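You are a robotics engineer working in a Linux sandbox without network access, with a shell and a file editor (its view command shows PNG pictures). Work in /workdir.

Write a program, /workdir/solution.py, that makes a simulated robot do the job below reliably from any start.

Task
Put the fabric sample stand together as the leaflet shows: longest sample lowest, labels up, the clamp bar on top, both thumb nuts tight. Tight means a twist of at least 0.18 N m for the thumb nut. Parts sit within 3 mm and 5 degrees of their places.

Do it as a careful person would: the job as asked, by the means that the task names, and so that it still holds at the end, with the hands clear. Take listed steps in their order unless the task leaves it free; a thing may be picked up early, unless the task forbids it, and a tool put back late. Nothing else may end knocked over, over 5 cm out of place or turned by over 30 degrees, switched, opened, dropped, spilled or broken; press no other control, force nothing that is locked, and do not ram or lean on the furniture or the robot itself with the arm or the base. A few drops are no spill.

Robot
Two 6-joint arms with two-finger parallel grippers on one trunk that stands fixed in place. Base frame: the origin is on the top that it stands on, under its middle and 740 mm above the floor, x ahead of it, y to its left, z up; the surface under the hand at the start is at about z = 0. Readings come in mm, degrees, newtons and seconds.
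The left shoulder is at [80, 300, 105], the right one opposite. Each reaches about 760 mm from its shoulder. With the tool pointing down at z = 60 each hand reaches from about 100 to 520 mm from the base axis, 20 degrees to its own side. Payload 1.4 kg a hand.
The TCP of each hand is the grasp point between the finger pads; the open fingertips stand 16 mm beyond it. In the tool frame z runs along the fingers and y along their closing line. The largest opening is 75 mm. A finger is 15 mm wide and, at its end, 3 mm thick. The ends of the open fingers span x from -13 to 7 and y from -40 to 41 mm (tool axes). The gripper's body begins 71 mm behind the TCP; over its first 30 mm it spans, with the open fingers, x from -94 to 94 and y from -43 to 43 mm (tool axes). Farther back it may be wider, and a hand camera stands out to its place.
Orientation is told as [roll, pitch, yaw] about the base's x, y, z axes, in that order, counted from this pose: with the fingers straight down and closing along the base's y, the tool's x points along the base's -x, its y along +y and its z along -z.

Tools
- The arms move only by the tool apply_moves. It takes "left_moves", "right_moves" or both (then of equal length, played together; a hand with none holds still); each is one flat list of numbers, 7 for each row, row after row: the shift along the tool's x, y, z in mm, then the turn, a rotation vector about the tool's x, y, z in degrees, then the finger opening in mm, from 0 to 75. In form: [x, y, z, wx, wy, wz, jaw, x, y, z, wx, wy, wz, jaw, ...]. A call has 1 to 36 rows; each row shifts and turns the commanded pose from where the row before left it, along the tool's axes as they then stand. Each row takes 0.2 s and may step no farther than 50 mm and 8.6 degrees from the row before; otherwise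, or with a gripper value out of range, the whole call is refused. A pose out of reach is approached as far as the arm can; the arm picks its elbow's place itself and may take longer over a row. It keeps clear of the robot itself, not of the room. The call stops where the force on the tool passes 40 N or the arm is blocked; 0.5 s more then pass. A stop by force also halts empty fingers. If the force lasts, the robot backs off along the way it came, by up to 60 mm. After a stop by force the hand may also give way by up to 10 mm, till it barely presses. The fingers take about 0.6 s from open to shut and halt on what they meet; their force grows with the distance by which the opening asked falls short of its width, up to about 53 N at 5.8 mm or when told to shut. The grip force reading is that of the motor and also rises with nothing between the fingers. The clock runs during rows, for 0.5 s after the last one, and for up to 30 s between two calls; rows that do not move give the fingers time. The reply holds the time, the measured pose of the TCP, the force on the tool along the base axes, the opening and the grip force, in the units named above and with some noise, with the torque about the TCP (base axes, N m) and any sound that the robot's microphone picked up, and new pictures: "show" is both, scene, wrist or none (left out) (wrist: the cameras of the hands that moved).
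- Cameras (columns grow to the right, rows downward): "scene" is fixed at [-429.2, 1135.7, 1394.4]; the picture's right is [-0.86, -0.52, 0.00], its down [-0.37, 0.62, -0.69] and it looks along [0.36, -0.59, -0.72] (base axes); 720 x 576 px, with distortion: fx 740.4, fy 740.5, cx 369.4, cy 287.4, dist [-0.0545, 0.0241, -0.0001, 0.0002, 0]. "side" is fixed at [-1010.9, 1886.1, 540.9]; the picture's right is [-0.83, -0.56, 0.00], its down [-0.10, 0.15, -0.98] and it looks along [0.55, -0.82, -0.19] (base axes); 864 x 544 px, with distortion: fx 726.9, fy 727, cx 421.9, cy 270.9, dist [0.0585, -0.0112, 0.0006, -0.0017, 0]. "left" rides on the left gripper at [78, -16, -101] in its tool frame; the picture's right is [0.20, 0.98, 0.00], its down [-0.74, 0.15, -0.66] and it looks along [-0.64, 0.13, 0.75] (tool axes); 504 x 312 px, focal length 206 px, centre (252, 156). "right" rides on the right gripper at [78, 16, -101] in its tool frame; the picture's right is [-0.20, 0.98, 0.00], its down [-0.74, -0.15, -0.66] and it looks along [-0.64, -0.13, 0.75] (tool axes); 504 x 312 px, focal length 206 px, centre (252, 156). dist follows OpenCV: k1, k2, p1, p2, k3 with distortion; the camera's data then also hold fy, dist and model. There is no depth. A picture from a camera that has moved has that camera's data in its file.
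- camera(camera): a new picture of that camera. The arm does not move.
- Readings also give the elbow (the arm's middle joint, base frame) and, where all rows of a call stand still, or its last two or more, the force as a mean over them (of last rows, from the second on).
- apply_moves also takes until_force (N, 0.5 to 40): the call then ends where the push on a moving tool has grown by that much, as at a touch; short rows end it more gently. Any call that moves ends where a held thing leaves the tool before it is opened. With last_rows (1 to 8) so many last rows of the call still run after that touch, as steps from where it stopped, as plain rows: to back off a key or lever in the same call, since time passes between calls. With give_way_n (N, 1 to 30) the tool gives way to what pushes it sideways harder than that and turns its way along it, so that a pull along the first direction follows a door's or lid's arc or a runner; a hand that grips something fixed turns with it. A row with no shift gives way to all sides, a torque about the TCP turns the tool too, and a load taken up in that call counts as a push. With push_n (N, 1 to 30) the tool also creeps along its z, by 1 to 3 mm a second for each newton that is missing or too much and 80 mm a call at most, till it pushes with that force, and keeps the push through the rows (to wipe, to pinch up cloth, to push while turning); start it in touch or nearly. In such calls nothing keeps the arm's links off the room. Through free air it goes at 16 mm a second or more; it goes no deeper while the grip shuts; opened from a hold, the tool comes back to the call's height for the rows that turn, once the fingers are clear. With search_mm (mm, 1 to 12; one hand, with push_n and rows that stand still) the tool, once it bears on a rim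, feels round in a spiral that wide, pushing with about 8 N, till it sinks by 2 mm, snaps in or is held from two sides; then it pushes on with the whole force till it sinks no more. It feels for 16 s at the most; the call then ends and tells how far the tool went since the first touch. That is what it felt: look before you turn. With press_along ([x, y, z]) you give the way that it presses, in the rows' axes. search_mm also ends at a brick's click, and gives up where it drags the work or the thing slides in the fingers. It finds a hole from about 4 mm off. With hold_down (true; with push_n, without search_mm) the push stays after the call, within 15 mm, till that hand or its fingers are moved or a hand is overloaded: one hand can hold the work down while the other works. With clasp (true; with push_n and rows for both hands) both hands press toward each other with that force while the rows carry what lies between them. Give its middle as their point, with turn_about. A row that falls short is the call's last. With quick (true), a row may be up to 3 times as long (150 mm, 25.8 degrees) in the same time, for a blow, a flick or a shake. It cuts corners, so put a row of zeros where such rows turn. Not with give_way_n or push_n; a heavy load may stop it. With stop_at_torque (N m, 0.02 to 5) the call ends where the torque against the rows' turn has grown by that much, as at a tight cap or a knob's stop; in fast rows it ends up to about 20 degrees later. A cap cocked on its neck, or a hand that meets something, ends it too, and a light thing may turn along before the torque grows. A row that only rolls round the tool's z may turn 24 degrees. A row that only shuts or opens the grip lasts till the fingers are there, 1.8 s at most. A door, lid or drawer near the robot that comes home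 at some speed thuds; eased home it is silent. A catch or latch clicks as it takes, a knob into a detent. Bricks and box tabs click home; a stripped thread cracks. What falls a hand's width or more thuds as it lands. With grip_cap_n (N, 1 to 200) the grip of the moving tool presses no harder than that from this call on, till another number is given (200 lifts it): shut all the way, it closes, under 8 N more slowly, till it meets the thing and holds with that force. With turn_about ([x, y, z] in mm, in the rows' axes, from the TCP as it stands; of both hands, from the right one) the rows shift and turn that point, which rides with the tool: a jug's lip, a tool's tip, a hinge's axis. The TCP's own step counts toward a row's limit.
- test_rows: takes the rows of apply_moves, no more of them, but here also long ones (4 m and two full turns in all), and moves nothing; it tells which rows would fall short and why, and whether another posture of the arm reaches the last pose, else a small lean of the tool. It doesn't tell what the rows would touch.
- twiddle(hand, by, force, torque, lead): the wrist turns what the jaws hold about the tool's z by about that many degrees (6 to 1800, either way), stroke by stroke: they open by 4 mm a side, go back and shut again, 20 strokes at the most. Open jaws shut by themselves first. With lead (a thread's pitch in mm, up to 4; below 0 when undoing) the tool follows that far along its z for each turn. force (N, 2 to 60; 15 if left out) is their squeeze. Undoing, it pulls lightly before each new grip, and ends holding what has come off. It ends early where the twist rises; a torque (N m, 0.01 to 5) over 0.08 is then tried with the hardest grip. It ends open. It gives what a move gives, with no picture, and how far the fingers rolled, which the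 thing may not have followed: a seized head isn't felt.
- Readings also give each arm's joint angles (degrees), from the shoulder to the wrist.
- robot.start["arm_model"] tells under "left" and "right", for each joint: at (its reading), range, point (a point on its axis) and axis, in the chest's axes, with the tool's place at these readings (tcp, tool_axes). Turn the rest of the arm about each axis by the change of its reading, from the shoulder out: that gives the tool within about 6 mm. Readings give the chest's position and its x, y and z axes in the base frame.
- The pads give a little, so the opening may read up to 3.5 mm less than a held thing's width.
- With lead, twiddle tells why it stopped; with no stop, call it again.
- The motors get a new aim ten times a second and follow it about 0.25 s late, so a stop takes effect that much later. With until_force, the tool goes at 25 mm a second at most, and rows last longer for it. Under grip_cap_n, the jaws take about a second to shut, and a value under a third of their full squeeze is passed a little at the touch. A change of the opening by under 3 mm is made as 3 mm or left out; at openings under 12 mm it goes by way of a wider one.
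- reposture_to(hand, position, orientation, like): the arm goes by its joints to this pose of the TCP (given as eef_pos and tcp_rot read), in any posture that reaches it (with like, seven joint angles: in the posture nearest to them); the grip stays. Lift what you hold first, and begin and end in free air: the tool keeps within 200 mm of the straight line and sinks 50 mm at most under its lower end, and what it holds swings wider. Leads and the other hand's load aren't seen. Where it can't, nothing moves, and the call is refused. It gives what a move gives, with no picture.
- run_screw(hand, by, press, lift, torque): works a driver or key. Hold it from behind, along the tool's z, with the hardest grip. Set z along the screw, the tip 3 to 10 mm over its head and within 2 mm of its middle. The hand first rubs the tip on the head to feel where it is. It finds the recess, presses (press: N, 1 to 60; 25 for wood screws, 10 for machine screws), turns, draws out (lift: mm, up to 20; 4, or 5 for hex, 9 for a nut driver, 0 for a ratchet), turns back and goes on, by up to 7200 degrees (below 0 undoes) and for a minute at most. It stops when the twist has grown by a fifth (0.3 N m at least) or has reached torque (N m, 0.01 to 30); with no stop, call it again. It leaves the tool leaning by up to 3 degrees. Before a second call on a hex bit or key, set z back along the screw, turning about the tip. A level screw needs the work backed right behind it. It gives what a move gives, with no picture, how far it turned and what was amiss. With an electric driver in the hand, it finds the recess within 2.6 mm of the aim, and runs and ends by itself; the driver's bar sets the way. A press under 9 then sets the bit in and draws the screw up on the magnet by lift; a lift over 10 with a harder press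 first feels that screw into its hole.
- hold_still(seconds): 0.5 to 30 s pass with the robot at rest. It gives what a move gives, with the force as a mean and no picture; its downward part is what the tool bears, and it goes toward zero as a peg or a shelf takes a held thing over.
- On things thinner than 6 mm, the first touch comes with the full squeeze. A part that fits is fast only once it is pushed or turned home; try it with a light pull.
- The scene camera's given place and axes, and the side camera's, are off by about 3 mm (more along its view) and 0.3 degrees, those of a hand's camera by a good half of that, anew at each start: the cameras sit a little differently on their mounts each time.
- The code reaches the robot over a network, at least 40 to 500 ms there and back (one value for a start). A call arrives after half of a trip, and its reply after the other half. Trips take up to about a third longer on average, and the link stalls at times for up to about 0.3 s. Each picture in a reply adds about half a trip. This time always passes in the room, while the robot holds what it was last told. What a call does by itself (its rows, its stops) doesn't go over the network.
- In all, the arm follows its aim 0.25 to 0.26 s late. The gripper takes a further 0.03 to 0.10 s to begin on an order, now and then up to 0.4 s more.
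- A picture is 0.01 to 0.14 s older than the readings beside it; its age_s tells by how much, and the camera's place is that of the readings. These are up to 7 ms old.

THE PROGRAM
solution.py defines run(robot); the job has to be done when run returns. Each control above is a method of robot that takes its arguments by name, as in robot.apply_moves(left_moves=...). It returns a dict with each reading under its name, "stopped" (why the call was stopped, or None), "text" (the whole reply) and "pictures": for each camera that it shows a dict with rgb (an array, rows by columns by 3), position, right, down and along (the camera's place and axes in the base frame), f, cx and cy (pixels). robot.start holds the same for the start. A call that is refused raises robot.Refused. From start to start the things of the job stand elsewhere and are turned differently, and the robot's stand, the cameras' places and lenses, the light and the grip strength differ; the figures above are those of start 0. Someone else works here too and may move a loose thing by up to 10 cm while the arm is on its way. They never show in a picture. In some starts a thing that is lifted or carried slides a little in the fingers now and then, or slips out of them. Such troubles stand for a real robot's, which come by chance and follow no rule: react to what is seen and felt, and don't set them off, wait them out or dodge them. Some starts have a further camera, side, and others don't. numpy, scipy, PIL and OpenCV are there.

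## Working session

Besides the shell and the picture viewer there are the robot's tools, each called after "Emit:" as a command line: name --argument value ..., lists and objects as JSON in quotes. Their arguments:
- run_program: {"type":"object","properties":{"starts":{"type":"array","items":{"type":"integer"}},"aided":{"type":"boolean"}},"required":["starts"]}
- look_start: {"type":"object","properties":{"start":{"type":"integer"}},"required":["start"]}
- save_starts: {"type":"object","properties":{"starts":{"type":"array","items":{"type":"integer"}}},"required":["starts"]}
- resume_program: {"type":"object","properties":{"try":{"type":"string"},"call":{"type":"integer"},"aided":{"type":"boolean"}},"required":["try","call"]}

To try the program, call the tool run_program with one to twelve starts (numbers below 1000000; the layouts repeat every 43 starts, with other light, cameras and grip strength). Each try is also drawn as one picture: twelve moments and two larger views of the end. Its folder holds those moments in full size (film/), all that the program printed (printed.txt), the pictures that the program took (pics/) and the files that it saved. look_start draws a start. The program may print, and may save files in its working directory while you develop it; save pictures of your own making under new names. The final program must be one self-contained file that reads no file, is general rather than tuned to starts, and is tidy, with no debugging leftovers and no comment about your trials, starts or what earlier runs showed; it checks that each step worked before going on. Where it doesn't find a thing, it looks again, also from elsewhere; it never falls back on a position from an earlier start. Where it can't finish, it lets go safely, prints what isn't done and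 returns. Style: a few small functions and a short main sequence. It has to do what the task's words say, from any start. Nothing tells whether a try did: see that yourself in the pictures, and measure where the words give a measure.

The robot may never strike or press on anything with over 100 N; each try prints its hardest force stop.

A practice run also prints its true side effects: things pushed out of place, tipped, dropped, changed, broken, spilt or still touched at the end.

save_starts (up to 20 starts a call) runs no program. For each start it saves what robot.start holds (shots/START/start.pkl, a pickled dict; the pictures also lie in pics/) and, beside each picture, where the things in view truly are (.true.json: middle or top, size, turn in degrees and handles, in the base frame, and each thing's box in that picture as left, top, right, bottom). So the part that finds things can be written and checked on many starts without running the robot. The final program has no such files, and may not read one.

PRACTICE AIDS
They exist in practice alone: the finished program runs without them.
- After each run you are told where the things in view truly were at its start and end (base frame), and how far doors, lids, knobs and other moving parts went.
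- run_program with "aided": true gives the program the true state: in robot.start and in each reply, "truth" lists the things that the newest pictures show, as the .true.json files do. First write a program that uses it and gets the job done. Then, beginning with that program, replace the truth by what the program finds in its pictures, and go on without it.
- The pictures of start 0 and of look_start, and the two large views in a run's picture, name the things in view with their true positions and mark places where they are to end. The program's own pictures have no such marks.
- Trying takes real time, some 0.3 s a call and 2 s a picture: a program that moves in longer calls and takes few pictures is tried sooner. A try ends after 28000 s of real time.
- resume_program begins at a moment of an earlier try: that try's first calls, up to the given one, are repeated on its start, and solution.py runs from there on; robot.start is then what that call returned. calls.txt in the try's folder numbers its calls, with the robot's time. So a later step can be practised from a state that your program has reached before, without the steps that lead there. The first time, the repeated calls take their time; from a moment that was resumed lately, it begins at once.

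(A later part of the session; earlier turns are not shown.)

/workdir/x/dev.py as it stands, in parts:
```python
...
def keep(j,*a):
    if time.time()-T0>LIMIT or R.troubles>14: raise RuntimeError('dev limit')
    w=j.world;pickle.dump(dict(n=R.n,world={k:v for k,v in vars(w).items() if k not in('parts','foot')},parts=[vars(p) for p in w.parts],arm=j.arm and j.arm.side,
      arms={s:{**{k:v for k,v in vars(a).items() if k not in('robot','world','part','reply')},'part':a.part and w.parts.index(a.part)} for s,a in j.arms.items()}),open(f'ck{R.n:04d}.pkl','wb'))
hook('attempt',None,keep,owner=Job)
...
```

```bash
cd /workdir && cp -r src src_bak_2030 && sed -i "s/('robot','world','part','reply')/('robot','world','part','reply','view')/" x/dev.py && cat src/a_geom.py src/b_parts.py src/c_view.py
```

```text
"""Put the fabric sample stand together.

The cameras feed one map that holds the places of the parts and the errors of the arms.
Each part is taken by a planned grasp, measured in the hand, and lowered onto the posts.
Lengths are in mm, angles in degrees, forces in newtons.
"""
from contextlib import suppress
from dataclasses import dataclass
from itertools import islice, product

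import cv2
import numpy as np
from numpy.linalg import inv, norm
from scipy.spatial.transform import Rotation


class Trouble(Exception):
    """A step didn't work."""


# ---------------------------------------------------------------- geometry and kinematics

DOWN = np.diag([-1.0, 1.0, -1.0])
UP = np.array([0.0, 0.0, 1.0])
BASES = {"left": np.array([60.0, 300.0]), "right": np.array([60.0, -300.0])}
OTHER = {"left": "right", "right": "left"}
SHOULDER_OUT, SHOULDER_HEIGHT = 20.0, 105.1
LINKS = np.array([264.0, 252.24, 74.0])
ELBOW_STRAIGHT = 13.77
WRIST_IN_TOOL = np.array([-44.0, 0.0, -166.3])
JOINT_LOW = np.array([-140.0, -80.0, 26.0, -85.0, -80.0, -111.0])
JOINT_HIGH = np.array([140.0, 110.0, 165.0, 83.5, 80.0, 111.0])
JOINT_ENDS = np.array([147.0, 117.0, 174.0, 87.5, 87.5, 117.5])
LEVERS = np.array([7.5, 7.0, 5.5, 4.2, 3.0, 1.6])
SWING, SHOULDER, ROLL = np.eye(6)[[0, 1, 5]]
FOLDED = np.array([0.0, -18.0, 118.0, 62.0, 0.0, 0.0])
FINGERTIP = 16.0
TIP = np.array([[1, 0, 0, 0], [0, 1, 0, 0], [0, 0, 1, -FINGERTIP], [0, 0, 0, 1]])


def rot(vector):
    return cv2.Rodrigues(np.radians(np.asarray(vector, float)))[0]


def rotvec(matrix):
    return Rotation.from_matrix(matrix).as_rotvec(degrees=True)


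def unit(angle):
    return np.array([np.cos(np.radians(angle)), np.sin(np.radians(angle)), 0.0])


def heading(vector):
    return np.degrees(np.arctan2(vector[..., 1], vector[..., 0]))


def wrap(angle):
    return (angle + 180) % 360 - 180


def pose(position=(0, 0, 0), turn=np.eye(3)):
    matrix = np.eye(4)
    matrix[:3, :3], matrix[:3, 3] = turn, position
    return matrix


def planar(x, y, yaw, z=0.0):
    return pose((x, y, z), rot((0, 0, yaw)))


def raised(poses, height):
    return pose((0, 0, height)) @ poses


def nudged(frame, twist):
    """The frame shifted by twist[:3] and turned about its own origin by twist[3:]."""
    return pose(frame[:3, 3] + twist[:3], rot(twist[3:]) @ frame[:3, :3])


def twist_between(start, end):
    return np.r_[end[:3, 3] - start[:3, 3], rotvec(end[:3, :3] @ start[:3, :3].T)]


def apply(frames, points):
    return np.asarray(points, float) @ np.swapaxes(frames[..., :3, :3], -1, -2) + frames[..., None, :3, 3]


def arm_points(side, joints):
    """Shoulder, elbow, wrist pitch joint and wrist middle for joints of shape (..., 6)."""
    pitch = np.radians(np.cumsum(joints[..., 1:4], -1) - [0, ELBOW_STRAIGHT, 0])
    zero = np.zeros_like(pitch[..., :1])
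    out = SHOULDER_OUT + np.concatenate([zero, np.cumsum(LINKS * np.sin(pitch), -1)], -1)
    up = SHOULDER_HEIGHT + np.concatenate([zero, np.cumsum(LINKS * np.cos(pitch), -1)], -1)
    swing = np.radians(joints[..., :1])
    return np.stack([BASES[side][0] + out * np.cos(swing), BASES[side][1] + out * np.sin(swing), up], -1)


def forward(side, joints):
    """Tool poses for joints (swing, shoulder, elbow, wrist pitch, wrist yaw, roll)."""
    joints = np.asarray(joints, float)
    flat = joints.reshape(-1, 6)
    wrist = np.c_[flat[:, 1:4].sum(1) - 180, flat[:, 4:]]
    turn = Rotation.from_rotvec(flat[:, :1] * UP, degrees=True) * Rotation.from_euler("YXZ", wrist, degrees=True)
    poses = np.tile(np.eye(4), (len(flat), 1, 1))
    poses[:, :3, :3] = turn.as_matrix() @ DOWN
    poses[:, :3, 3] = arm_points(side, flat)[:, 3] - poses[:, :3, :3] @ WRIST_IN_TOOL
    return poses.reshape(joints.shape[:-1] + (4, 4))


def inverse(side, poses):
    """Joints for tool poses; the elbow comes out straight where a pose is too far away."""
    wrist = poses[..., :3, 3] + poses[..., :3, :3] @ WRIST_IN_TOOL
    offset = wrist[..., :2] - BASES[side]
    swing = np.arctan2(offset[..., 1], offset[..., 0])
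    turn = poses[..., :3, :3] @ DOWN
    cos, sin = np.cos(swing)[..., None], np.sin(swing)[..., None]
    along, across = cos * turn[..., 0, :] + sin * turn[..., 1, :], cos * turn[..., 1, :] - sin * turn[..., 0, :]
    pitch = np.arctan2(along[..., 2], turn[..., 2, 2])
    yaw, roll = -np.arcsin(np.clip(across[..., 2], -1, 1)), np.arctan2(across[..., 0], across[..., 1])
    out = norm(offset, axis=-1) - SHOULDER_OUT + LINKS[2] * np.sin(pitch)
    up = wrist[..., 2] - SHOULDER_HEIGHT + LINKS[2] * np.cos(pitch)
    bend = np.arccos(np.clip((out**2 + up**2 - LINKS[0]**2 - LINKS[1]**2) / (2 * LINKS[0] * LINKS[1]), -1, 1))
    shoulder = np.arctan2(out, up) - np.arctan2(LINKS[1] * np.sin(bend), LINKS[0] + LINKS[1] * np.cos(bend))
    elbow = bend + np.radians(ELBOW_STRAIGHT)
    return np.degrees(np.stack([swing, shoulder, elbow, pitch + np.pi - shoulder - elbow, yaw, roll], -1))


def read_pose(reply, side):
    turn = Rotation.from_euler("xyz", reply[side + "_tcp_rot"], degrees=True).as_matrix()
    return pose(reply[side + "_eef_pos"], turn @ DOWN)


def tool_pose(position, yaw=0.0, lean=0.0):
    """Fingers down, closing across the direction yaw, with their tips swung ahead by lean."""
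    return pose(position, rot((0, 0, yaw)) @ rot((0, -lean, 0)) @ DOWN)


def sensitivity(function, at, step=0.05):
    """Columns: the twist of the frame function(at) for a unit change of each entry of at."""
    frame = function(at)
    return np.array([twist_between(frame, function(at + step * one)) / step for one in np.eye(len(at))]).T
# ---------------------------------------------------------------- the parts

HOLE_FROM_END, HOLE_SPACING, LABEL_FROM_END = 22.0, 58.0, 8.0
NUT_LEAD_IN, NUT_CHAMFER, NUT_CORE = 6.5, 1.0, (12.3, 7.5)
POSTS = np.array([[42.0, 0.0, 98.0], [100.0, 0.0, 98.0]])


@dataclass(eq=False)
class Part:
    """A part of the stand. Its frame lies in the middle of its underside, x toward its holes."""
    name: str
    kind: str
    size: tuple
    colour: tuple
    where: str = "lost"
    fallen: bool = False
    axis: tuple = (0.0, 0.0, 1.0)
    slot: slice = None
    origin: np.ndarray = None
    tried: tuple = ()
    tight: bool = False
    width: float = 0.0
    leeway: float = 18.0

    @property
    def done(self):
        return self.where == "stand" and (self.tight or self.kind != "nut")

    @property
    def opening(self):
        """How far the fingers open to get round the width that is to be gripped."""
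        return self.width + self.leeway

    @property
    def faint(self):
        """Whether the part is nearly as pale as the table and its label."""
        return min(self.colour) > 0.8

    @property
    def holes(self):
        far = self.size[0] / 2 - HOLE_FROM_END
        holes = np.array([[far - HOLE_SPACING, 0, self.size[2]], [far, 0, self.size[2]]])
        return holes if self.kind in ("sample", "bar") else holes[:0]

    @property
    def open_holes(self):
        return self.holes[:0] if self.where == "stand" else self.holes

    def middle(self, frame):
        return apply(frame, [UP * self.size[2] / 2])[0]

    def outline(self, step=6.0):
        """Points around the underside and their outward normals."""
        half = np.array([*self.size[:2], 0]) / 2
        if self.kind == "nut":
            normals = np.array([unit(angle) for angle in range(0, 360, 12)])
            return normals * (half - NUT_CHAMFER), normals
        points, normals = [], []
        for angle in range(0, 360, 90):
            normal, tangent = unit(angle), unit(angle + 90)
            reach = abs(tangent @ half) - 4
            for along in np.linspace(-reach, reach, int(2 * reach / step) + 2):
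                points.append(normal * half + tangent * along)
                normals.append(normal)
        return np.array(points), np.array(normals)


def kit():
    """The foot and the parts in the leaflet's order, with their colours as parts of the table's."""
    return [
        Part("foot", "foot", (280, 95.4, 19.2), (0.35, 0.36, 0.385)),
        Part("navy sample", "sample", (250, 50, 8), (0.30, 0.35, 0.51)),
        Part("teal sample", "sample", (229, 50, 8), (0.30, 0.60, 0.68)),
        Part("green sample", "sample", (208, 50, 8), (0.50, 0.60, 0.42)),
        Part("yellow sample", "sample", (187, 50, 8), (1.02, 0.89, 0.29)),
        Part("red sample", "sample", (166, 50, 8), (0.87, 0.43, 0.365)),
        Part("beige sample", "sample", (145, 50, 8), (0.97, 0.93, 0.87)),
        Part("grey sample", "sample", (124, 50, 8), (0.67, 0.675, 0.74)),
        Part("clamp bar", "bar", (102, 50, 10), (0.50, 0.37, 0.31)),
        Part("first thumb nut", "nut", (26.6, 26.6, 16.6), (0.80, 0.63, 0.30)),
        Part("second thumb nut", "nut", (26.6, 26.6, 16.6), (0.80, 0.63, 0.30)),
    ]
# ---------------------------------------------------------------- pictures

GAMMA = 2.0
FINGER = np.array([[x, y, 18] for x in (8, -14) for y in (-1, 5)]
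                  + [[x, y, -50] for x in (9, -32) for y in (-1, 28)]
                  + [[x, y, -72] for x in (9, -50) for y in (-1, 28)], float)
CROSS = np.array([[0, 0], [3, 0], [-3, 0], [0, 3], [0, -3]])
PALM = np.array(list(product((9, -94), (-46, 46), (-69, -100))), float)


def camera_frame(picture):
    left, _, right = np.linalg.svd(np.array([picture["right"], picture["down"], picture["along"]]).T)
    return pose(picture["position"], left @ right)


class View:
    """A picture with its camera and, for each pixel, the depth up to which nothing is known to cover it."""

    def __init__(self, name, picture):
        self.name, self.picture = name, picture
        self.camera = camera_frame(picture)
        self.image = cv2.GaussianBlur((picture["rgb"].astype(np.float32) / 255)**GAMMA, (0, 0), 0.7)
        self.free = np.full(self.image.shape[:2], 1e4, np.float32)
        self.readings = self.slack = self.tool = self.by_errors = None

    def project(self, points):
        """Pixels and depths of points."""
        local = (points - self.camera[:3, 3]) @ self.camera[:3, :3]
        depth = local[..., 2]
        flat = local[..., :2] / np.maximum(depth, 1.0)[..., None]
        lens = self.picture
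        if lens.get("dist") is not None:
            k1, k2, p1, p2, k3 = lens["dist"]
            square = np.minimum((flat**2).sum(-1, keepdims=True), 2.0)
            radial = 1 + square * (k1 + square * (k2 + square * k3))
            flat = flat * (radial + 2 * (flat @ [[p2], [p1]])) + square * [p2, p1]
        return flat * [lens["f"], lens.get("fy") or lens["f"]] + [lens["cx"] - 0.5, lens["cy"] - 0.5], depth

    def cover(self, points):
        """Mask the hull of points."""
        pixels, depth = self.project(points)
        if (depth > 10).sum() > 2:
            hull = cv2.convexHull(np.int32(np.clip(pixels[depth > 10], -5000, 5000).round()))
            self.free = np.minimum(self.free, cv2.fillConvexPoly(self.free.copy(), hull, depth.min() - 5))

    def cover_balls(self, balls):
        for pixel, depth, radius in zip(*self.project(balls[:, :3]), balls[:, 3]):
            if depth > radius + 20 and norm(pixel) < 5000:
                disc = np.int32(pixel).tolist(), int(self.picture["f"] * radius / depth)
                self.free = np.minimum(self.free, cv2.circle(self.free.copy(), *disc, depth - radius, -1))

    def sample(self, pixels, image=None):
        grid = np.clip(pixels, -1e4, 1e4).astype(np.float32).reshape(len(pixels), -1, 2)
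        image, method = (self.image, cv2.INTER_LINEAR) if image is None else (image, cv2.INTER_NEAREST)
        values = cv2.remap(image, grid, None, method, borderMode=cv2.BORDER_CONSTANT)
        return values.reshape(pixels.shape[:-1] + image.shape[2:])

    def shows(self, points, blockers=()):
        """Which points are in the picture and hidden neither by the robot nor by blockers."""
        pixels, depth = self.project(points)
        free = cv2.erode(self.free, np.ones((5, 5)), borderValue=0)
        seen = (depth > 30) & (self.sample(pixels, free) > depth)
        for size, frame in blockers:
            seen &= ~crosses_box(self.camera[:3, 3], points, size, frame)
        return seen

    def pull(self, points, directions):
        """How the pixels of points move along image directions for each mm that the points move."""
        local = (points - self.camera[:3, 3]) @ self.camera[:3, :3]
        depth = local[:, 2:]
        gradient = np.c_[directions, -(directions * local[:, :2]).sum(1, keepdims=True) / depth]
        return (gradient * self.picture["f"] / depth) @ self.camera[:3, :3].T


def crosses_box(eye, points, size, frame, margin=2.0):
    start, ends = apply(inv(frame), [eye])[0], apply(inv(frame), points)
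    high = np.array([size[0] / 2, size[1] / 2, size[2]]) + margin
    low = np.array([-high[0], -high[1], 0])
    rays = ends - start + 1e-9
    first, second = (low - start) / rays, (high - start) / rays
    enter, leave = np.minimum(first, second).max(-1), np.maximum(first, second).min(-1)
    return (enter < leave) & (enter < 1) & (leave > 0)


def tint(light):
    """Brightness and two hues, scaled so that shade counts for little."""
    red, green, blue = np.moveaxis(light**(1 / GAMMA), -1, 0)
    grey = (red + green + blue) / 3 + 0.03
    return np.stack([np.log(grey) / 3, (red - green) / grey, (blue - green) / grey], -1)


def face_tint(view, part, frame, blockers):
    """The tint of the part's upper face, or None where too little of it is in view."""
    points = apply(frame, part.outline()[0] * 0.6 + UP * part.size[2])
    points = points[view.shows(points, blockers)]
    return np.median(tint(view.sample(view.project(points)[0])), 0) if len(points) > 3 else None


def visible_edges(view, part, frame, blockers):
    """Points on the part's edges, their outward normals, and the sign of the step in brightness there."""
    points, normals = part.outline()
    points, normals = apply(frame, points), normals @ frame[:3, :3].T
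    facing = ((view.camera[:3, 3] - points) * normals).sum(1) > 0
    top = points + frame[:3, 2] * part.size[2]
    shaded = facing & (part.kind != "nut") & (frame[2, 3] < 12)
    use_top = ~facing | (part.kind != "nut")
    use_bottom = facing if part.kind == "nut" else shaded & (part.kind != "foot")
    name_plate = (normals @ frame[:3, 0] < -0.5) & (part.kind == "foot")
    signs = np.r_[-1.0 * (shaded & ~name_plate)[use_top], shaded[use_bottom]]
    points, normals = np.r_[top[use_top], points[use_bottom]], np.r_[normals[use_top], normals[use_bottom]]
    seen = view.shows(points, blockers)
    return points[seen], normals[seen], signs[seen]


def match_edges(view, part, frame, blockers, radius):
    """Edge points, the image normals there, how far along them the picture has each edge (or nan), how clearly."""
    points, outward, signs = visible_edges(view, part, frame, blockers)
    if len(points) == 0:
        return points, np.zeros((0, 2)), np.zeros(0), np.zeros(0)
    pixels, depth = view.project(points)
    along = view.project(points + np.cross(frame[:3, 2], outward))[0] - pixels
    along /= norm(along, axis=1, keepdims=True) + 1e-9
    across = along[:, ::-1] * [-1, 1]
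    across *= np.sign(((view.project(points + outward)[0] - pixels) * across).sum(1))[:, None]
    steps = np.arange(-radius - 3, radius + 3.1, 0.5)
    spread = np.arange(-1, 2) * (0.5 if part.kind == "nut" else 1.5)
    grid = pixels[:, None, None] + steps[:, None, None] * across[:, None, None] + spread[:, None] * along[:, None, None]
    light, free = view.sample(grid).mean(2), view.sample(grid[:, :, 1], view.free) > depth[:, None]
    inner, outer, steps = light[:, :-8], light[:, 8:], steps[4:-4]
    slope = (light[:, 5:-3] - light[:, 3:-5]) * 255 / GAMMA
    strength = np.where(signs[:, None] == 0, norm(slope, axis=2), signs[:, None] * slope.sum(2) / np.sqrt(3))
    gain = ((inner + outer).mean(2) / 2 + 0.003)**(1 / GAMMA - 1) * free[:, 3:-5] * free[:, 5:-3]
    contrast = np.maximum(strength * gain, 0)
    appeal = contrast / (contrast + 12) * np.exp(-0.5 * (steps / radius)**2)
    face = face_tint(view, part, frame, blockers)
    if face is not None:
        scale = [0, 0.5, 0.5] if part.kind == "nut" else 1
        inside, outside = (norm((tint(side) - face) * scale, axis=2) for side in (inner, outer))
        appeal /= 1 + np.where(signs[:, None] > 0, 0, inside / (0.06 + 0.25 * outside))**2
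    appeal[:, 1:-1] *= (strength[:, 1:-1] >= strength[:, :-2]) & (strength[:, 1:-1] >= strength[:, 2:])
    each, peak = np.arange(len(points)), 1 + np.argmax(appeal[:, 1:-1], 1)
    before, best, after = (strength[each, peak + k] for k in (-1, 0, 1))
    offset = steps[peak] + 0.25 * (before - after) / np.minimum(before - 2 * best + after, -1e-6)
    clear = appeal[each, peak]
    return points, across, np.where(clear > 0.1, offset, np.nan), clear / 0.7


def match_holes(view, part, frame, blockers, radius=3.0):
    """For each hole in view: its middle and where the picture has a ring of edges, in the plane of the part's face."""
    steps = np.arange(-14, 14.1, 0.5)
    flat = np.stack(np.meshgrid(steps, steps, [0]), -1)[:, :, 0]
    rim, found = norm(flat, axis=-1), []
    ring = (np.exp(2j * np.radians(heading(flat)) - ((rim - 5) / 3)**4))[12:-12, 12:-12]
    for hole in part.open_holes:
        points = apply(frame, hole + flat)
        if not view.shows(points[rim < 9], blockers).all():
            continue
        patch = cv2.GaussianBlur(view.sample(view.project(points)[0])**(1 / GAMMA), (0, 0), 1)
        down, right = np.gradient(patch, axis=(0, 1))
        size = norm(right + 1j * down, axis=-1)
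        edges = ((right + 1j * down)**2).sum(-1) / (size**2 + (0.003 + 0.8 * np.percentile(size[rim < 9], 90))**2)
        score = (cv2.filter2D(edges.real, -1, ring.real) + cv2.filter2D(edges.imag, -1, ring.imag)) * (rim < 7)
        weight = np.maximum(score - 0.8 * score.max(), 0)
        middle = (flat * weight[..., None]).sum((0, 1)) / (weight.sum() + 1e-9)
        if norm(middle) < radius and score.max() > 0.095 * abs(ring).sum():
            found.append(apply(frame, [hole, hole + middle]))
    return found


def plain_holes(view, part, frame, blockers):
    """Whether the view has the part's holes without eyelets, as they are on the back of a sample."""
    rings, marks = [[radius * unit(angle) for angle in range(0, 360, 15)] for radius in (5.3, 10.5)], []
    for _, hole in match_holes(view, part, frame, blockers):
        eyelet, fabric = tint(view.sample(view.project(hole + rings @ frame[:3, :3].T)[0]))
        marks.append(np.median(norm(eyelet - np.median(fabric, 0), axis=1)))
    return max(marks, default=1) < 0.06


def measure(view, part, frame, blockers, radius, holes=True):
    """Misfits in pixels between the picture and the part at frame, with the points and their pull."""
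    matches = match_edges(view, part, frame, blockers, radius)
    points, across, misfit, weight = (column[~np.isnan(matches[2])] for column in matches)
    for expected, found in match_holes(view, part, frame, blockers, 6.0) if holes else ():
        points, across = np.r_[points, [expected] * 2], np.r_[across, np.eye(2)]
        misfit = np.r_[misfit, view.project(found)[0] - view.project(expected)[0]]
        weight = np.r_[weight, 15.0, 15.0]
    weight = weight / (1 + (misfit / max(0.5, radius / 3))**2)
    return points, view.pull(points, across), misfit, weight


def twist_rows(points, pull, origin):
    """How misfits answer to a twist of the points about origin."""
    return np.c_[pull, np.radians(np.cross(points - origin, pull))]


def support(view, part, frame, blockers):
    """How many edge points of the part should be seen, and which share of them the picture confirms."""
    found = np.abs(match_edges(view, part, frame, blockers, 3)[2]) < 1.3
    count = (found | (visible_edges(view, part, frame, blockers)[2] >= 0)).sum()
    return count, found.sum() / max(count, 1)


def agreement(view, part, frames, blockers):
    """For each frame: how many of the part's ends, holes and label the view bears out, less twice those it denies."""
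    face, end = face_tint(view, part, frames[len(frames) // 2], blockers), part.size[0] / 2
    if face is None or part.kind == "nut":
        return np.zeros(len(frames))
    marks = [[[(side * (end + 8), y), (side * (end - 5), y)] for y in (14, 19)] for side in (-1, 1)]
    marks += [[[(x, 0), (x + step, 0)] for step in (-12, 12)] for x in part.open_holes[:, 0]]
    marks += [[[(LABEL_FROM_END - end, y), (20 - end, y)] for y in (-12, 2)]] * (part.kind == "sample")
    spots = np.array([[*(mark + CROSS), beside] for mark, beside in np.reshape(marks, (-1, 2, 2))])
    points = apply(frames, np.insert(spots.reshape(-1, 2), 2, part.size[2], axis=1))
    tints = tint(view.sample(view.project(points)[0])).reshape(len(frames), len(spots), -1, 3)
    own, off_face = tint(np.array(part.colour)**GAMMA), (tints[:, :, -1] - face) * [0.6, 1, 1]
    contrast, first_hole, label = tints - tints[:, :, -1:], 4, 4 + 2 * len(part.open_holes)
    ray = view.camera[:3, 3] - frames[len(frames) // 2, :3, 3]
    blur = 1 + 0.04 * norm(ray)**3 / (view.picture["f"]**2 * abs(ray[2]) + 1)
    holes = contrast[:, first_hole:label, :, 0]
    contrast = np.c_[norm(contrast[:, :first_hole, 0], axis=-1) / (0.025 + 0.1 * norm(own)),
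                     np.maximum(-holes, holes / 2).max(2) * blur / 0.06, contrast[:, label:, :, 0].max(2) / 0.03]
    stands_out = 1 - 1 / (1 + contrast**3)
    on_face = 1 / (1 + (norm(off_face, axis=-1) / (norm(off_face + own * [0.6, 1, 1], axis=-1) + 1e-6))**4)
    votes = (2 * np.minimum(stands_out, on_face) - 1) * view.shows(points, blockers).reshape(tints.shape[:3]).all(2)
    votes[:, label:] = np.maximum(votes[:, label:], -0.3 if part.faint else -1)
    return np.minimum(votes, 2 * votes).sum(1) / 2


def shown(view, part, frame, blockers):
    """Whether the view bears out the part at frame, rather than end for end with its holes in the same places."""
    rival = frame @ planar(part.holes[:, 0].sum(), 0, 180) if part.kind == "sample" and part.where != "stand" else frame
    other, own = agreement(view, part, np.array([rival, frame]), blockers)
    return support(view, part, frame, blockers)[1] > 0.5 and own > max(-0.7, other - 1)
```

```bash
cd /workdir && cat src/f_arm.py src/g_find.py
```

```text
# ---------------------------------------------------------------- the arms

DEAD_BAND = np.array([0.25, 0.9, 0.65, 0.8, 0.75, 0.75])
SOFTNESS = np.array([0.041, 0.041, 0.041, 0.16, 0.16, 0.16])


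class Arm:
    """One arm, driven in joint space with a lead that makes up for the friction in its joints."""

    def __init__(self, robot, world, side):
        self.robot, self.world, self.side = robot, world, side
        self.reply = robot.start
        self.restart()
        self.way, self.slack, self.trim = np.zeros((3, 6))
        self.jaw, self.margin = 75.0, 0
        self.part = self.hold = self.view = None

    def sensed(self, name):
        return self.reply[f"{self.side}_{name}"]

    @property
    def readings(self):
        return inverse(self.side, read_pose(self.reply, self.side))

    @property
    def joints(self):
        """Where the links truly stand."""
        return self.readings + self.world.joint_error(self.side, self.readings, self.slack)

    @property
    def tool(self):
        return self.world.stand(self.side) @ forward(self.side, self.joints)

    @property
    def load(self):
        """The frame of the part in the hand."""
        return self.tool @ self.hold

    def solve(self, poses):
        return inverse(self.side, inv(self.world.stand(self.side)) @ poses)

    def spaced(self, aims, step):
        """Joint values that lead from the command through the aims in rows that the robot accepts."""
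        path = [self.aim]
        for aim in aims:
            for count in range(1, 200):
                joints = np.linspace(path[-1], aim, count + 1)
                poses = forward(self.side, joints)
                rows = inv(poses[:-1]) @ poses[1:]
                if norm(rows[:, :3, 3], axis=1).max() <= step and norm(rotvec(rows[:, :3, :3]), axis=1).max() <= 8.4:
                    break
            path += list(joints[1:])
        return np.array(path[1:])

    def kept_clear(self, aims):
        """The aims, pushed aside where the robot would refuse them as too near to its own body."""
        body, hand = trunk() + limbs(self.side, self.world.postures), hand_balls(max(self.jaw, self.sensed("width")))
        pushes = np.array([pose(2 * unit(angle)) for angle in range(0, 360, 45)])
        for _ in range(4 + self.margin):
            near = np.flatnonzero(clearance(arm_balls(self.side, aims, hand), body) < self.margin)
            if len(near):
                options = inverse(self.side, pushes[:, None] @ forward(self.side, aims[near]))
                best = clearance(arm_balls(self.side, options, hand), body).argmax(0)
                aims[near] = options[best, range(len(near))]
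        return aims

    def row_to(self, aim):
        """The row that takes the command to these joints, rounded as the robot rounds it."""
        change = inv(self.command) @ forward(self.side, aim)
        shift, turn = change[:3, 3].round(1), rotvec(change[:3, :3]).round(2)
        self.aim, self.command = aim, self.command @ pose(shift, rot(turn))
        return [*shift.tolist(), *turn.tolist(), float(self.jaw)]

    def restart(self):
        self.aim, self.command = self.readings, read_pose(self.reply, self.side)

    def play(self, aims, step=45.0, rest=1):
        """Send the command through these joint values."""
        aims = self.spaced(np.clip([*aims, *[aims[-1]] * rest], -JOINT_ENDS, JOINT_ENDS), step)
        aims = self.spaced(self.kept_clear(aims), step + 3)
        for stretch in np.array_split(aims, -(-len(aims) // 36)):
            rows = [number for aim in stretch for number in self.row_to(aim)]
            self.reply = self.robot.apply_moves(**{self.side + "_moves": rows})
            self.world.postures[self.side] = self.readings
            if self.reply["stopped"] or "out of reach" in self.reply["text"]:
                self.restart()
                self.margin += 6 * ("would meet" in self.reply["text"])
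                raise Trouble(f"the {self.side} arm was stopped: {self.reply['stopped'] or 'out of reach'}")

    def sync(self):
        """Make sure of the commanded pose; the hand has to be in free air."""
        self.restart()
        self.margin = 0
        self.reply = self.robot.reposture_to(hand=self.side, position=self.sensed("eef_pos"),
                                             orientation=self.sensed("tcp_rot"))

    def move(self, path, **options):
        """Bring the links through these angles."""
        aims, passed = [], [self.readings]
        for before, after in zip([self.joints, *path], path):
            self.way = np.where(abs(after - before) * LEVERS > 0.3, np.sign(after - before), self.way)
            passed.append(after - self.world.joint_error(self.side, after, self.way))
            aims.append(passed[-1] + self.way * DEAD_BAND + self.trim)
        self.play(aims, **options)
        self.track(passed[:-1])

    def track(self, passed):
        """Follow the play in the gears along the readings passed."""
        for change in np.diff([*passed, self.readings], axis=0):
            self.slack = np.clip(self.slack + change / BACKLASH.max(), -1, 1)

    def travel(self, goal):
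        """Go to these joint values by a free route."""
        carried = hand_balls(self.jaw if self.part is None else self.part.width)
        if self.part:
            carried = np.r_[carried, placed(self.hold, part_balls(self.part))]
        path = route(self.world, self.side, self.joints, goal, carried)
        if path is None:
            raise Trouble(f"the {self.side} arm has no free way")
        self.trim[:] = 0
        self.move(path, rest=3)

    def above(self, target, height):
        return lifted(self.side, self.solve(target), height)

    def rise(self, height):
        self.move([lifted(self.side, self.joints, height * share) for share in (0.3, 0.6, 1)], step=15)

    def line(self, target, spacing=25.0, **options):
        """Move the tool straight to the target."""
        start = self.tool
        twist = twist_between(start, target)
        count = int(max(norm(twist[:3]) / spacing, norm(twist[3:]) / 8)) + 1
        self.move(self.solve(np.array([nudged(start, twist * (k + 1) / count) for k in range(count)])), **options)

    def hover(self, target, rise=10.0):
        """Come to the target from above, each joint always from the same side, and learn from what is missed."""
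        goal, above = self.solve(target), self.above(target, rise)
        way = np.where(abs(goal - above) * LEVERS > 4, np.sign(goal - above), 1)
        back = above - way * np.maximum(0, 4 / LEVERS - way * (goal - above))
        self.move([above, back, back, (back + goal) / 2, goal])
        self.trim += (0.5 - 0.2 * SHOULDER) * np.clip(goal - self.joints, -1.5, 1.5)

    def dip(self, depth):
        """Lower the tool by the shoulder alone, which leaves its place over the stand as it is."""
        start = self.readings
        lever = norm(self.tool[:2, 3] - BASES[self.side]) - SHOULDER_OUT
        self.play([start + self.trim + SHOULDER * (np.degrees(depth / lever) + DEAD_BAND)], step=5)
        self.track([start])

    def pressing(self, target, force):
        """Joints that make the tool press down with this force where it is held at the target."""
        joints = self.solve(target)
        return joints - force * SOFTNESS * sensitivity(lambda joints: forward(self.side, joints), joints)[2]

    def grip(self, jaw):
        self.jaw = jaw
        self.play([self.aim], rest=2)

    def grips(self, part):
        return abs(self.sensed("width") - part.width + 1.2) < 2.5

    def look(self):
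        picture = self.robot.camera(camera=self.side)["pictures"][self.side]
        self.view = self.world.view(self.side, picture, self.sensed("width"), self.slack)
        return self.view
# ---------------------------------------------------------------- finding things

CELL = 3.0
CELLS = np.stack(np.meshgrid(np.arange(-150, 1000, CELL), np.arange(-850, 850, CELL), [0], indexing="ij"), -1)[:, :, 0]
CUBE = np.array(list(product((-1, 1), repeat=3)))


def hide_robot(world, view):
    """Mask the arms, the pole and the leaflet."""
    view.cover_balls(POLE_BALLS)
    for side, base in BASES.items():
        view.cover(CUBE * [40, 104, 4] + [*base, 4])
        if side != view.name:
            view.cover_balls(np.r_[[[*base, 40, 50]], whole_arm(side, world.postures[side])])
    if world.leaflet is not None:
        frame, half, _ = box(*board(world.leaflet))
        view.cover(apply(frame, CUBE * half))


def top_view(world, view, height):
    """The view seen from above, in parts of the table's colour, and where that is known."""
    points = CELLS + UP * height
    rays = view.camera[:3, 3] - points
    known = view.shows(points) & (rays[..., 2] > 0.3 * norm(rays, axis=-1))
    if world.bench is not None:
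        known &= (np.abs(apply(inv(world.bench), points)[..., :2]) < np.array(TABLE_SIZE) / 2 - 10).all(-1)
    else:
        known &= (points[..., 0] > 100) & (norm(points[..., :2] - [250, 0], axis=-1) < 450)
    colours = view.sample(view.project(points)[0])**(1 / GAMMA)
    return colours / table_colour(colours, known), known


def table_colour(colours, known):
    """The colour that the bare table has around each cell."""
    small, known = colours[::4, ::4], known[::4, ::4]
    if known.sum() < 30:
        return 1.0
    bright = small[known].sum(1) > np.percentile(small[known].sum(1), 30)
    table = np.median(small[known][bright], axis=0)
    for tolerance in (0.12, 0.06, 0.04):
        bare = known * np.exp(-(norm(tint(small**GAMMA) - tint(table**GAMMA), axis=-1) / tolerance)**4)
        weight = cv2.GaussianBlur(bare, (0, 0), 7)[..., None]
        table = (cv2.GaussianBlur(small * bare[..., None], (0, 0), 7) + 0.01 * table) / (weight + 0.01)
    return cv2.resize(table, colours.shape[1::-1]) + 1e-3


def likeness(part, colours):
    """From 1 for the part's own colour down to 0."""
    own = tint(np.array(part.colour)**GAMMA)
    scale = 0.05 + (0.35 if part.kind == "nut" else 0.16) * norm(own)
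    return 1 / (1 + (norm((tint(colours**GAMMA) - own) * [0.7, 1, 1], axis=-1) / scale)**4)


def candidates(world, view, part, base, blockers):
    """Frames at this height where the view has a patch of the part's colour and shape, the best first."""
    colours, known = top_view(world, view, base + (8.5 if part.kind == "nut" else part.size[2]))
    like = (likeness(part, cv2.GaussianBlur(colours, (0, 0), 0.8)) - 0.5) * known
    cells = 2 * np.argwhere(cv2.blur(like, (5, 5))[::2, ::2] > (0.0 if part.kind != "nut" else 0.01))
    cells = cells[cv2.blur(like, (31, 31))[tuple(cells.T)] != 0]
    for size, frame in blockers:
        if frame[2, 3] + size[2] > base + 7:
            cells = cells[(np.abs(apply(inv(frame), CELLS[tuple(cells.T)])[:, :2]) > np.array(size[:2]) / 2 + 5).any(1)]
    rim, normals = part.outline(step=16)
    yaws = heading(world.frame(part)[:3, 0]) + (np.arange(-88, 90, 4) if part.kind != "nut" else np.zeros(1))
    scores = np.zeros((len(yaws), len(cells)), np.float32)
    for score, yaw in zip(scores, yaws):
        for sign, points in ((1, rim - 6 * normals), (-1, rim + 7 * normals)):
            steps = np.int32((apply(planar(0, 0, yaw), points)[:, :2] / CELL).round()) @ [like.shape[1], 1]
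            score += sign * like.take(cells @ [like.shape[1], 1] + steps[:, None], mode="wrap").mean(0)
    best, places = scores.max(0), CELLS[tuple(cells.T)]
    for _ in range(4):
        if len(best) and best.max() > {"foot": 0.4, "nut": 0.6}.get(part.kind, 0.27):
            index = best.argmax()
            yield planar(*places[index, :2], yaws[scores[:, index].argmax()], base)
            best[norm(places - places[index], axis=1) < 30] = 0


def guesses(world, view, part, blockers):
    """Frames from which to start a fit; a fallen part may lie at any height and, last of all, askew."""
    if not part.fallen:
        yield from candidates(world, view, part, world.height(part) * (part.where == "stand"), blockers)
        return
    for base in range(0, 100, 15):
        yield from candidates(world, view, part, base, blockers)
    for base in (15, 45, 75) if part.kind != "nut" else ():
        for frame in islice(candidates(world, view, part, base, blockers), 2):
            yield from (frame @ pose(turn=rot(tilt)) for tilt in ((0, 25, 0), (0, -25, 0), (35, 0, 0), (-35, 0, 0)))


def settle(view, part, frame, blockers):
    """The frame near this one that suits the part best: by its sides, then by its ends and marks, then by all."""
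    spread, radii = (FALL_ERROR, (10, 8, 6, 4, 3)) if part.fallen else (FIND_ERROR, (6, 4, 3))
    frame = fit_frame(view, part, frame, frame, spread, radii, blockers, holes=False)
    if part.kind != "nut":
        turns = np.array([0, 180] if part.kind == "sample" and part.where != "stand" else [0])
        frames = frame @ np.array([planar(along, 0, turn) for along in np.arange(-60, 61, 1.5) for turn in turns])
        scores = agreement(view, part, frames, blockers).reshape(-1, len(turns))
        frame = frames[(cv2.blur(scores, (1, 3)) - turns / 900).argmax()]
    return fit_frame(view, part, frame, frame, spread, (4, 3, 2, 2), blockers)


def find(world, view, part, blockers):
    """The frame at which the view shows the part, or None."""
    needed = 0.5 if part.kind == "foot" or part.faint else 1.4 if part.where == "stand" else 1.6
    best, most, eye = None, 0, view.camera[:3, 3]
    for guess in guesses(world, view, part, blockers):
        frame = settle(view, part, guess, blockers)
        count, share = support(view, part, frame, blockers)
        marks = 3 if part.kind == "nut" else agreement(view, part, frame[None], blockers)[0]
        behind = [2 * part.middle(frame) - eye]
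        twin = any(size == part.size and crosses_box(eye, behind, size, other) for size, other in blockers)
        if share > 0.5 and count > 0.5 * len(part.outline()[0]) and marks > needed and not twin:
            if not part.fallen or part.kind == "nut" or share + marks / 10 > 1.2:
                return frame
            if share + marks / 10 > most:
                best, most = frame, share + marks / 10
    return best


def locate(world, view, part, confirmed):
    """Search the view for the part, or for the foot by the top of its stack; return whether it is now on the map."""
    if part.where == "stand":
        return False
    mark, stand = world.top if part is world.foot else part, [world.foot] + world.on("stand")
    rivals = (world.on("table") if part.kind == "nut" else confirmed) + world.on("stand")
    frame = find(world, view, mark, [(other.size, world.frame(other)) for other in rivals
                                     if other not in (stand if part is world.foot else [part])])
    if frame is None:
        return False
    before = world.state.copy(), world.covariance.copy(), part.where, part.origin
    world.sight(view, part, frame @ inv(world.frame(mark)) @ world.frame(part))
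    if world.confirm(view, [mark]):
        return True
    world.state, world.covariance, part.where, part.origin = before
    world.aim_view(view)
    return False


def observe(world, view):
    """Bring the map up to date with the view; return the parts that it shows."""
    hide_robot(world, view)
    confirmed = []
    for part in world.in_view(view):
        if part.kind != "nut" and world.doubt(view, part) > 5 and locate(world, view, part, confirmed):
            confirmed.append(part)
    scales = {part: view.picture["f"] / view.project(world.frame(part)[:3, 3])[1] for part in world.in_view(view)}
    sure = [part for part, scale in scales.items()
            if part not in confirmed and world.doubt(view, part) < (min(8 * scale, 12) if part.kind == "nut" else 12)]
    confirmed += world.confirm(view, sure)
    for part in world.in_view(view) + world.on("lost"):
        if part not in confirmed and locate(world, view, part, confirmed):
            confirmed.append(part)
    for part in confirmed:
        for seat in world.frame(world.foot) @ seats(world, part) if part.fallen else ():
            if norm(twist_between(seat, world.frame(part))[:3]) < 3.5:
                world.place(part, seat, "stand", 1.0)
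    return confirmed


def brass_within(view, brass, middles, axis):
    """How much more brass than not the view has within the outlines of nuts with these middles and this axis."""
    rays = middles - view.camera[:3, 3]
    ranges = norm(rays, axis=-1)
    rays /= ranges[:, None]
    across = np.cross(axis, rays)
    sine = norm(across, axis=-1, keepdims=True) + 1e-9
    steps, (radius, half_height) = np.linspace(-0.95, 0.95, 20), NUT_CORE
    reach = half_height * sine + radius * np.abs(rays @ axis)[:, None] * np.sqrt(1 - steps**2)
    chords = middles[:, None] + radius * steps[:, None] * (across / sine)[:, None]
    points = chords[:, :, None] + (reach[..., None] * steps)[..., None] * np.cross(rays, across / sine)[:, None, None]
    return (view.sample(view.project(points)[0], brass).mean(2) * reach).mean(1) * (180 / ranges)**2


def attitude(views, middle):
    """The middle of a nut that stands or lies about there and the direction of its closed top, or None."""
    brasses = [np.clip(-10 * tint(view.image)[..., 2] - 3.3, -1, 1) * (view.free > 9000) for view in views]
    axes = np.array([UP] + [unit(angle) for angle in range(0, 180, 10)])
    shifts = np.array(list(product(range(-2, 3), repeat=3)))

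    def scores(step, axis):
        return np.array([brass_within(*pair, middle + step * shifts, axis) for pair in zip(views, brasses)])

    for step in (8, 4, 2, 1, 0.5):
        middle = middle + step * shifts[scores(step, UP).sum(0).argmax()]
    fits = np.array([scores(0.8, axis).max(1).mean() + 0.7 * axis[2] for axis in axes])
    axis, closed = axes[fits.argmax()], 0.0
    face = 2 * shifts[shifts[:, 2] == 0] @ np.linalg.svd(axis[None])[2][::-1]
    for view in views:
        facing = axis @ (view.camera[:3, 3] - middle) / norm(view.camera[:3, 3] - middle)
        light = view.sample(view.project(middle + np.sign(facing) * axis * NUT_CORE[1] + face)[0]).sum(-1)
        closed += facing**3 * np.clip(light.min() / (np.median(light) + 1e-6) - 0.45, -0.3, 0.3)
    return (middle, axis if closed >= 0 else -axis) if fits.max() > 5 else None


def hue_mask(world, view, part):
    """For each pixel: 1 for the part's hue, down to -1, and 0 where the robot may be in the way."""
    bare = apply(world.bench, list(product(range(-300, 301, 25), range(-500, 501, 25), [0])))
    table_light = np.median(view.sample(view.project(bare[view.shows(bare)])[0]), 0)
    own = tint(np.array(part.colour)**GAMMA)
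    off = norm((tint(view.image / table_light) - own) * [0.3, 1, 1], axis=-1) / (0.03 + 0.3 * norm(own[1:]))
    return np.float32(np.clip(4 - 4 * off, -1, 1) * (view.free > 9000))


def hue_within(view, mask, part, middles):
    """How much more of its hue than not the view has within the outlines of a flat part with these middle frames."""
    angles = np.radians(list(product(np.arange(6, 180, 12), np.arange(11.25, 180, 22.5))))
    eyes = apply(inv(middles), [view.camera[:3, 3]])
    diagonal = np.cos(angles[:, [0, 1, 1]]) * np.where(UP, -np.sign(eyes[..., 1:2] * eyes[..., 2:]), 1) * part.size / 2
    area = np.sin(angles).prod(1) * (np.abs(eyes) @ [0, part.size[2] / part.size[1], 1])
    seen = area / np.maximum(norm(eyes - diagonal, axis=-1), 80)**3
    return 2.5 * (view.sample(view.project(apply(middles, diagonal))[0], mask) * seen).mean(1)


def leaning(world, views, part):
    """The frame, upper face up, in which a flat part that fell about where the map has it suits the views, or None."""
    last, dice = world.frame(part), np.random.default_rng(0)
    middles = planar(*last[:2, 3], heading(last[:3, 0]), 50)[None]
    masks = [hue_mask(world, view, part) * norm(view.camera[:3, 3] - middles[0, :3, 3])**2 for view in views]
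    for count, shrink in zip([4000] + [500] * 17, 0.8**np.arange(18)):
        twists = dice.normal(size=(count, 6)) * [30, 30, 25, 45, 15, 15] * shrink
        middles = np.r_[middles, dice.choice(middles, count) @ [pose(twist[:3], rot(twist[3:])) for twist in twists]]
        scores = sum(hue_within(view, mask, part, middles) for view, mask in zip(views, masks))
        middles = middles[np.argsort(-scores)[:15]]
    frame = middles[0] @ pose(turn=rot((180 * (middles[0, 2, 2] < 0), 0, 0))) @ pose(-UP * part.size[2] / 2)
    return frame if scores.max() > 0.7 else None


def leaflet_scores(views, frames):
    """For frames of the leaflet's lower edge: how clearly the views show a bright board there."""
    width, height = LEAFLET_SIZE
    rim, normals = Part("board", "board", (width, height, 0), None).outline(step=30)
    upright = pose(turn=rot((0, LEAFLET_TILT, 0)) @ [[0, 0, 1], [1, 0, 0], [0, 1, 0]]) @ pose((0, height / 2, 0))
    points, scores = apply(frames @ upright, np.r_[rim - 5 * normals, rim + 5 * normals]), 0
    for view in views:
        inside, outside = np.split(view.sample(view.project(points)[0]).sum(-1) + 0.01, 2, axis=1)
        seen = np.logical_and(*np.split(view.shows(points), 2, axis=1))
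        scores += (np.clip(np.log(inside / outside) / 0.3, -0.5, 1) * seen).sum(1)
    return scores


def find_leaflet(world, views):
    """The frame of the lower edge of the leaflet, which stands behind the foot, or None."""
    best = world.bench @ pose((210, 0, 0))
    for steps, counts in (((8, 8, 3), (5, 16, 5)), ((2, 2, 0.7), (4, 4, 4))):
        grid = product(*(step * np.arange(-count, count + 1) for step, count in zip(steps, counts)))
        frames = best @ np.array([planar(*entry) for entry in grid])
        scores = leaflet_scores(views, frames)
        best = frames[scores.argmax()]
    return best if scores.max() > 45 else None
```

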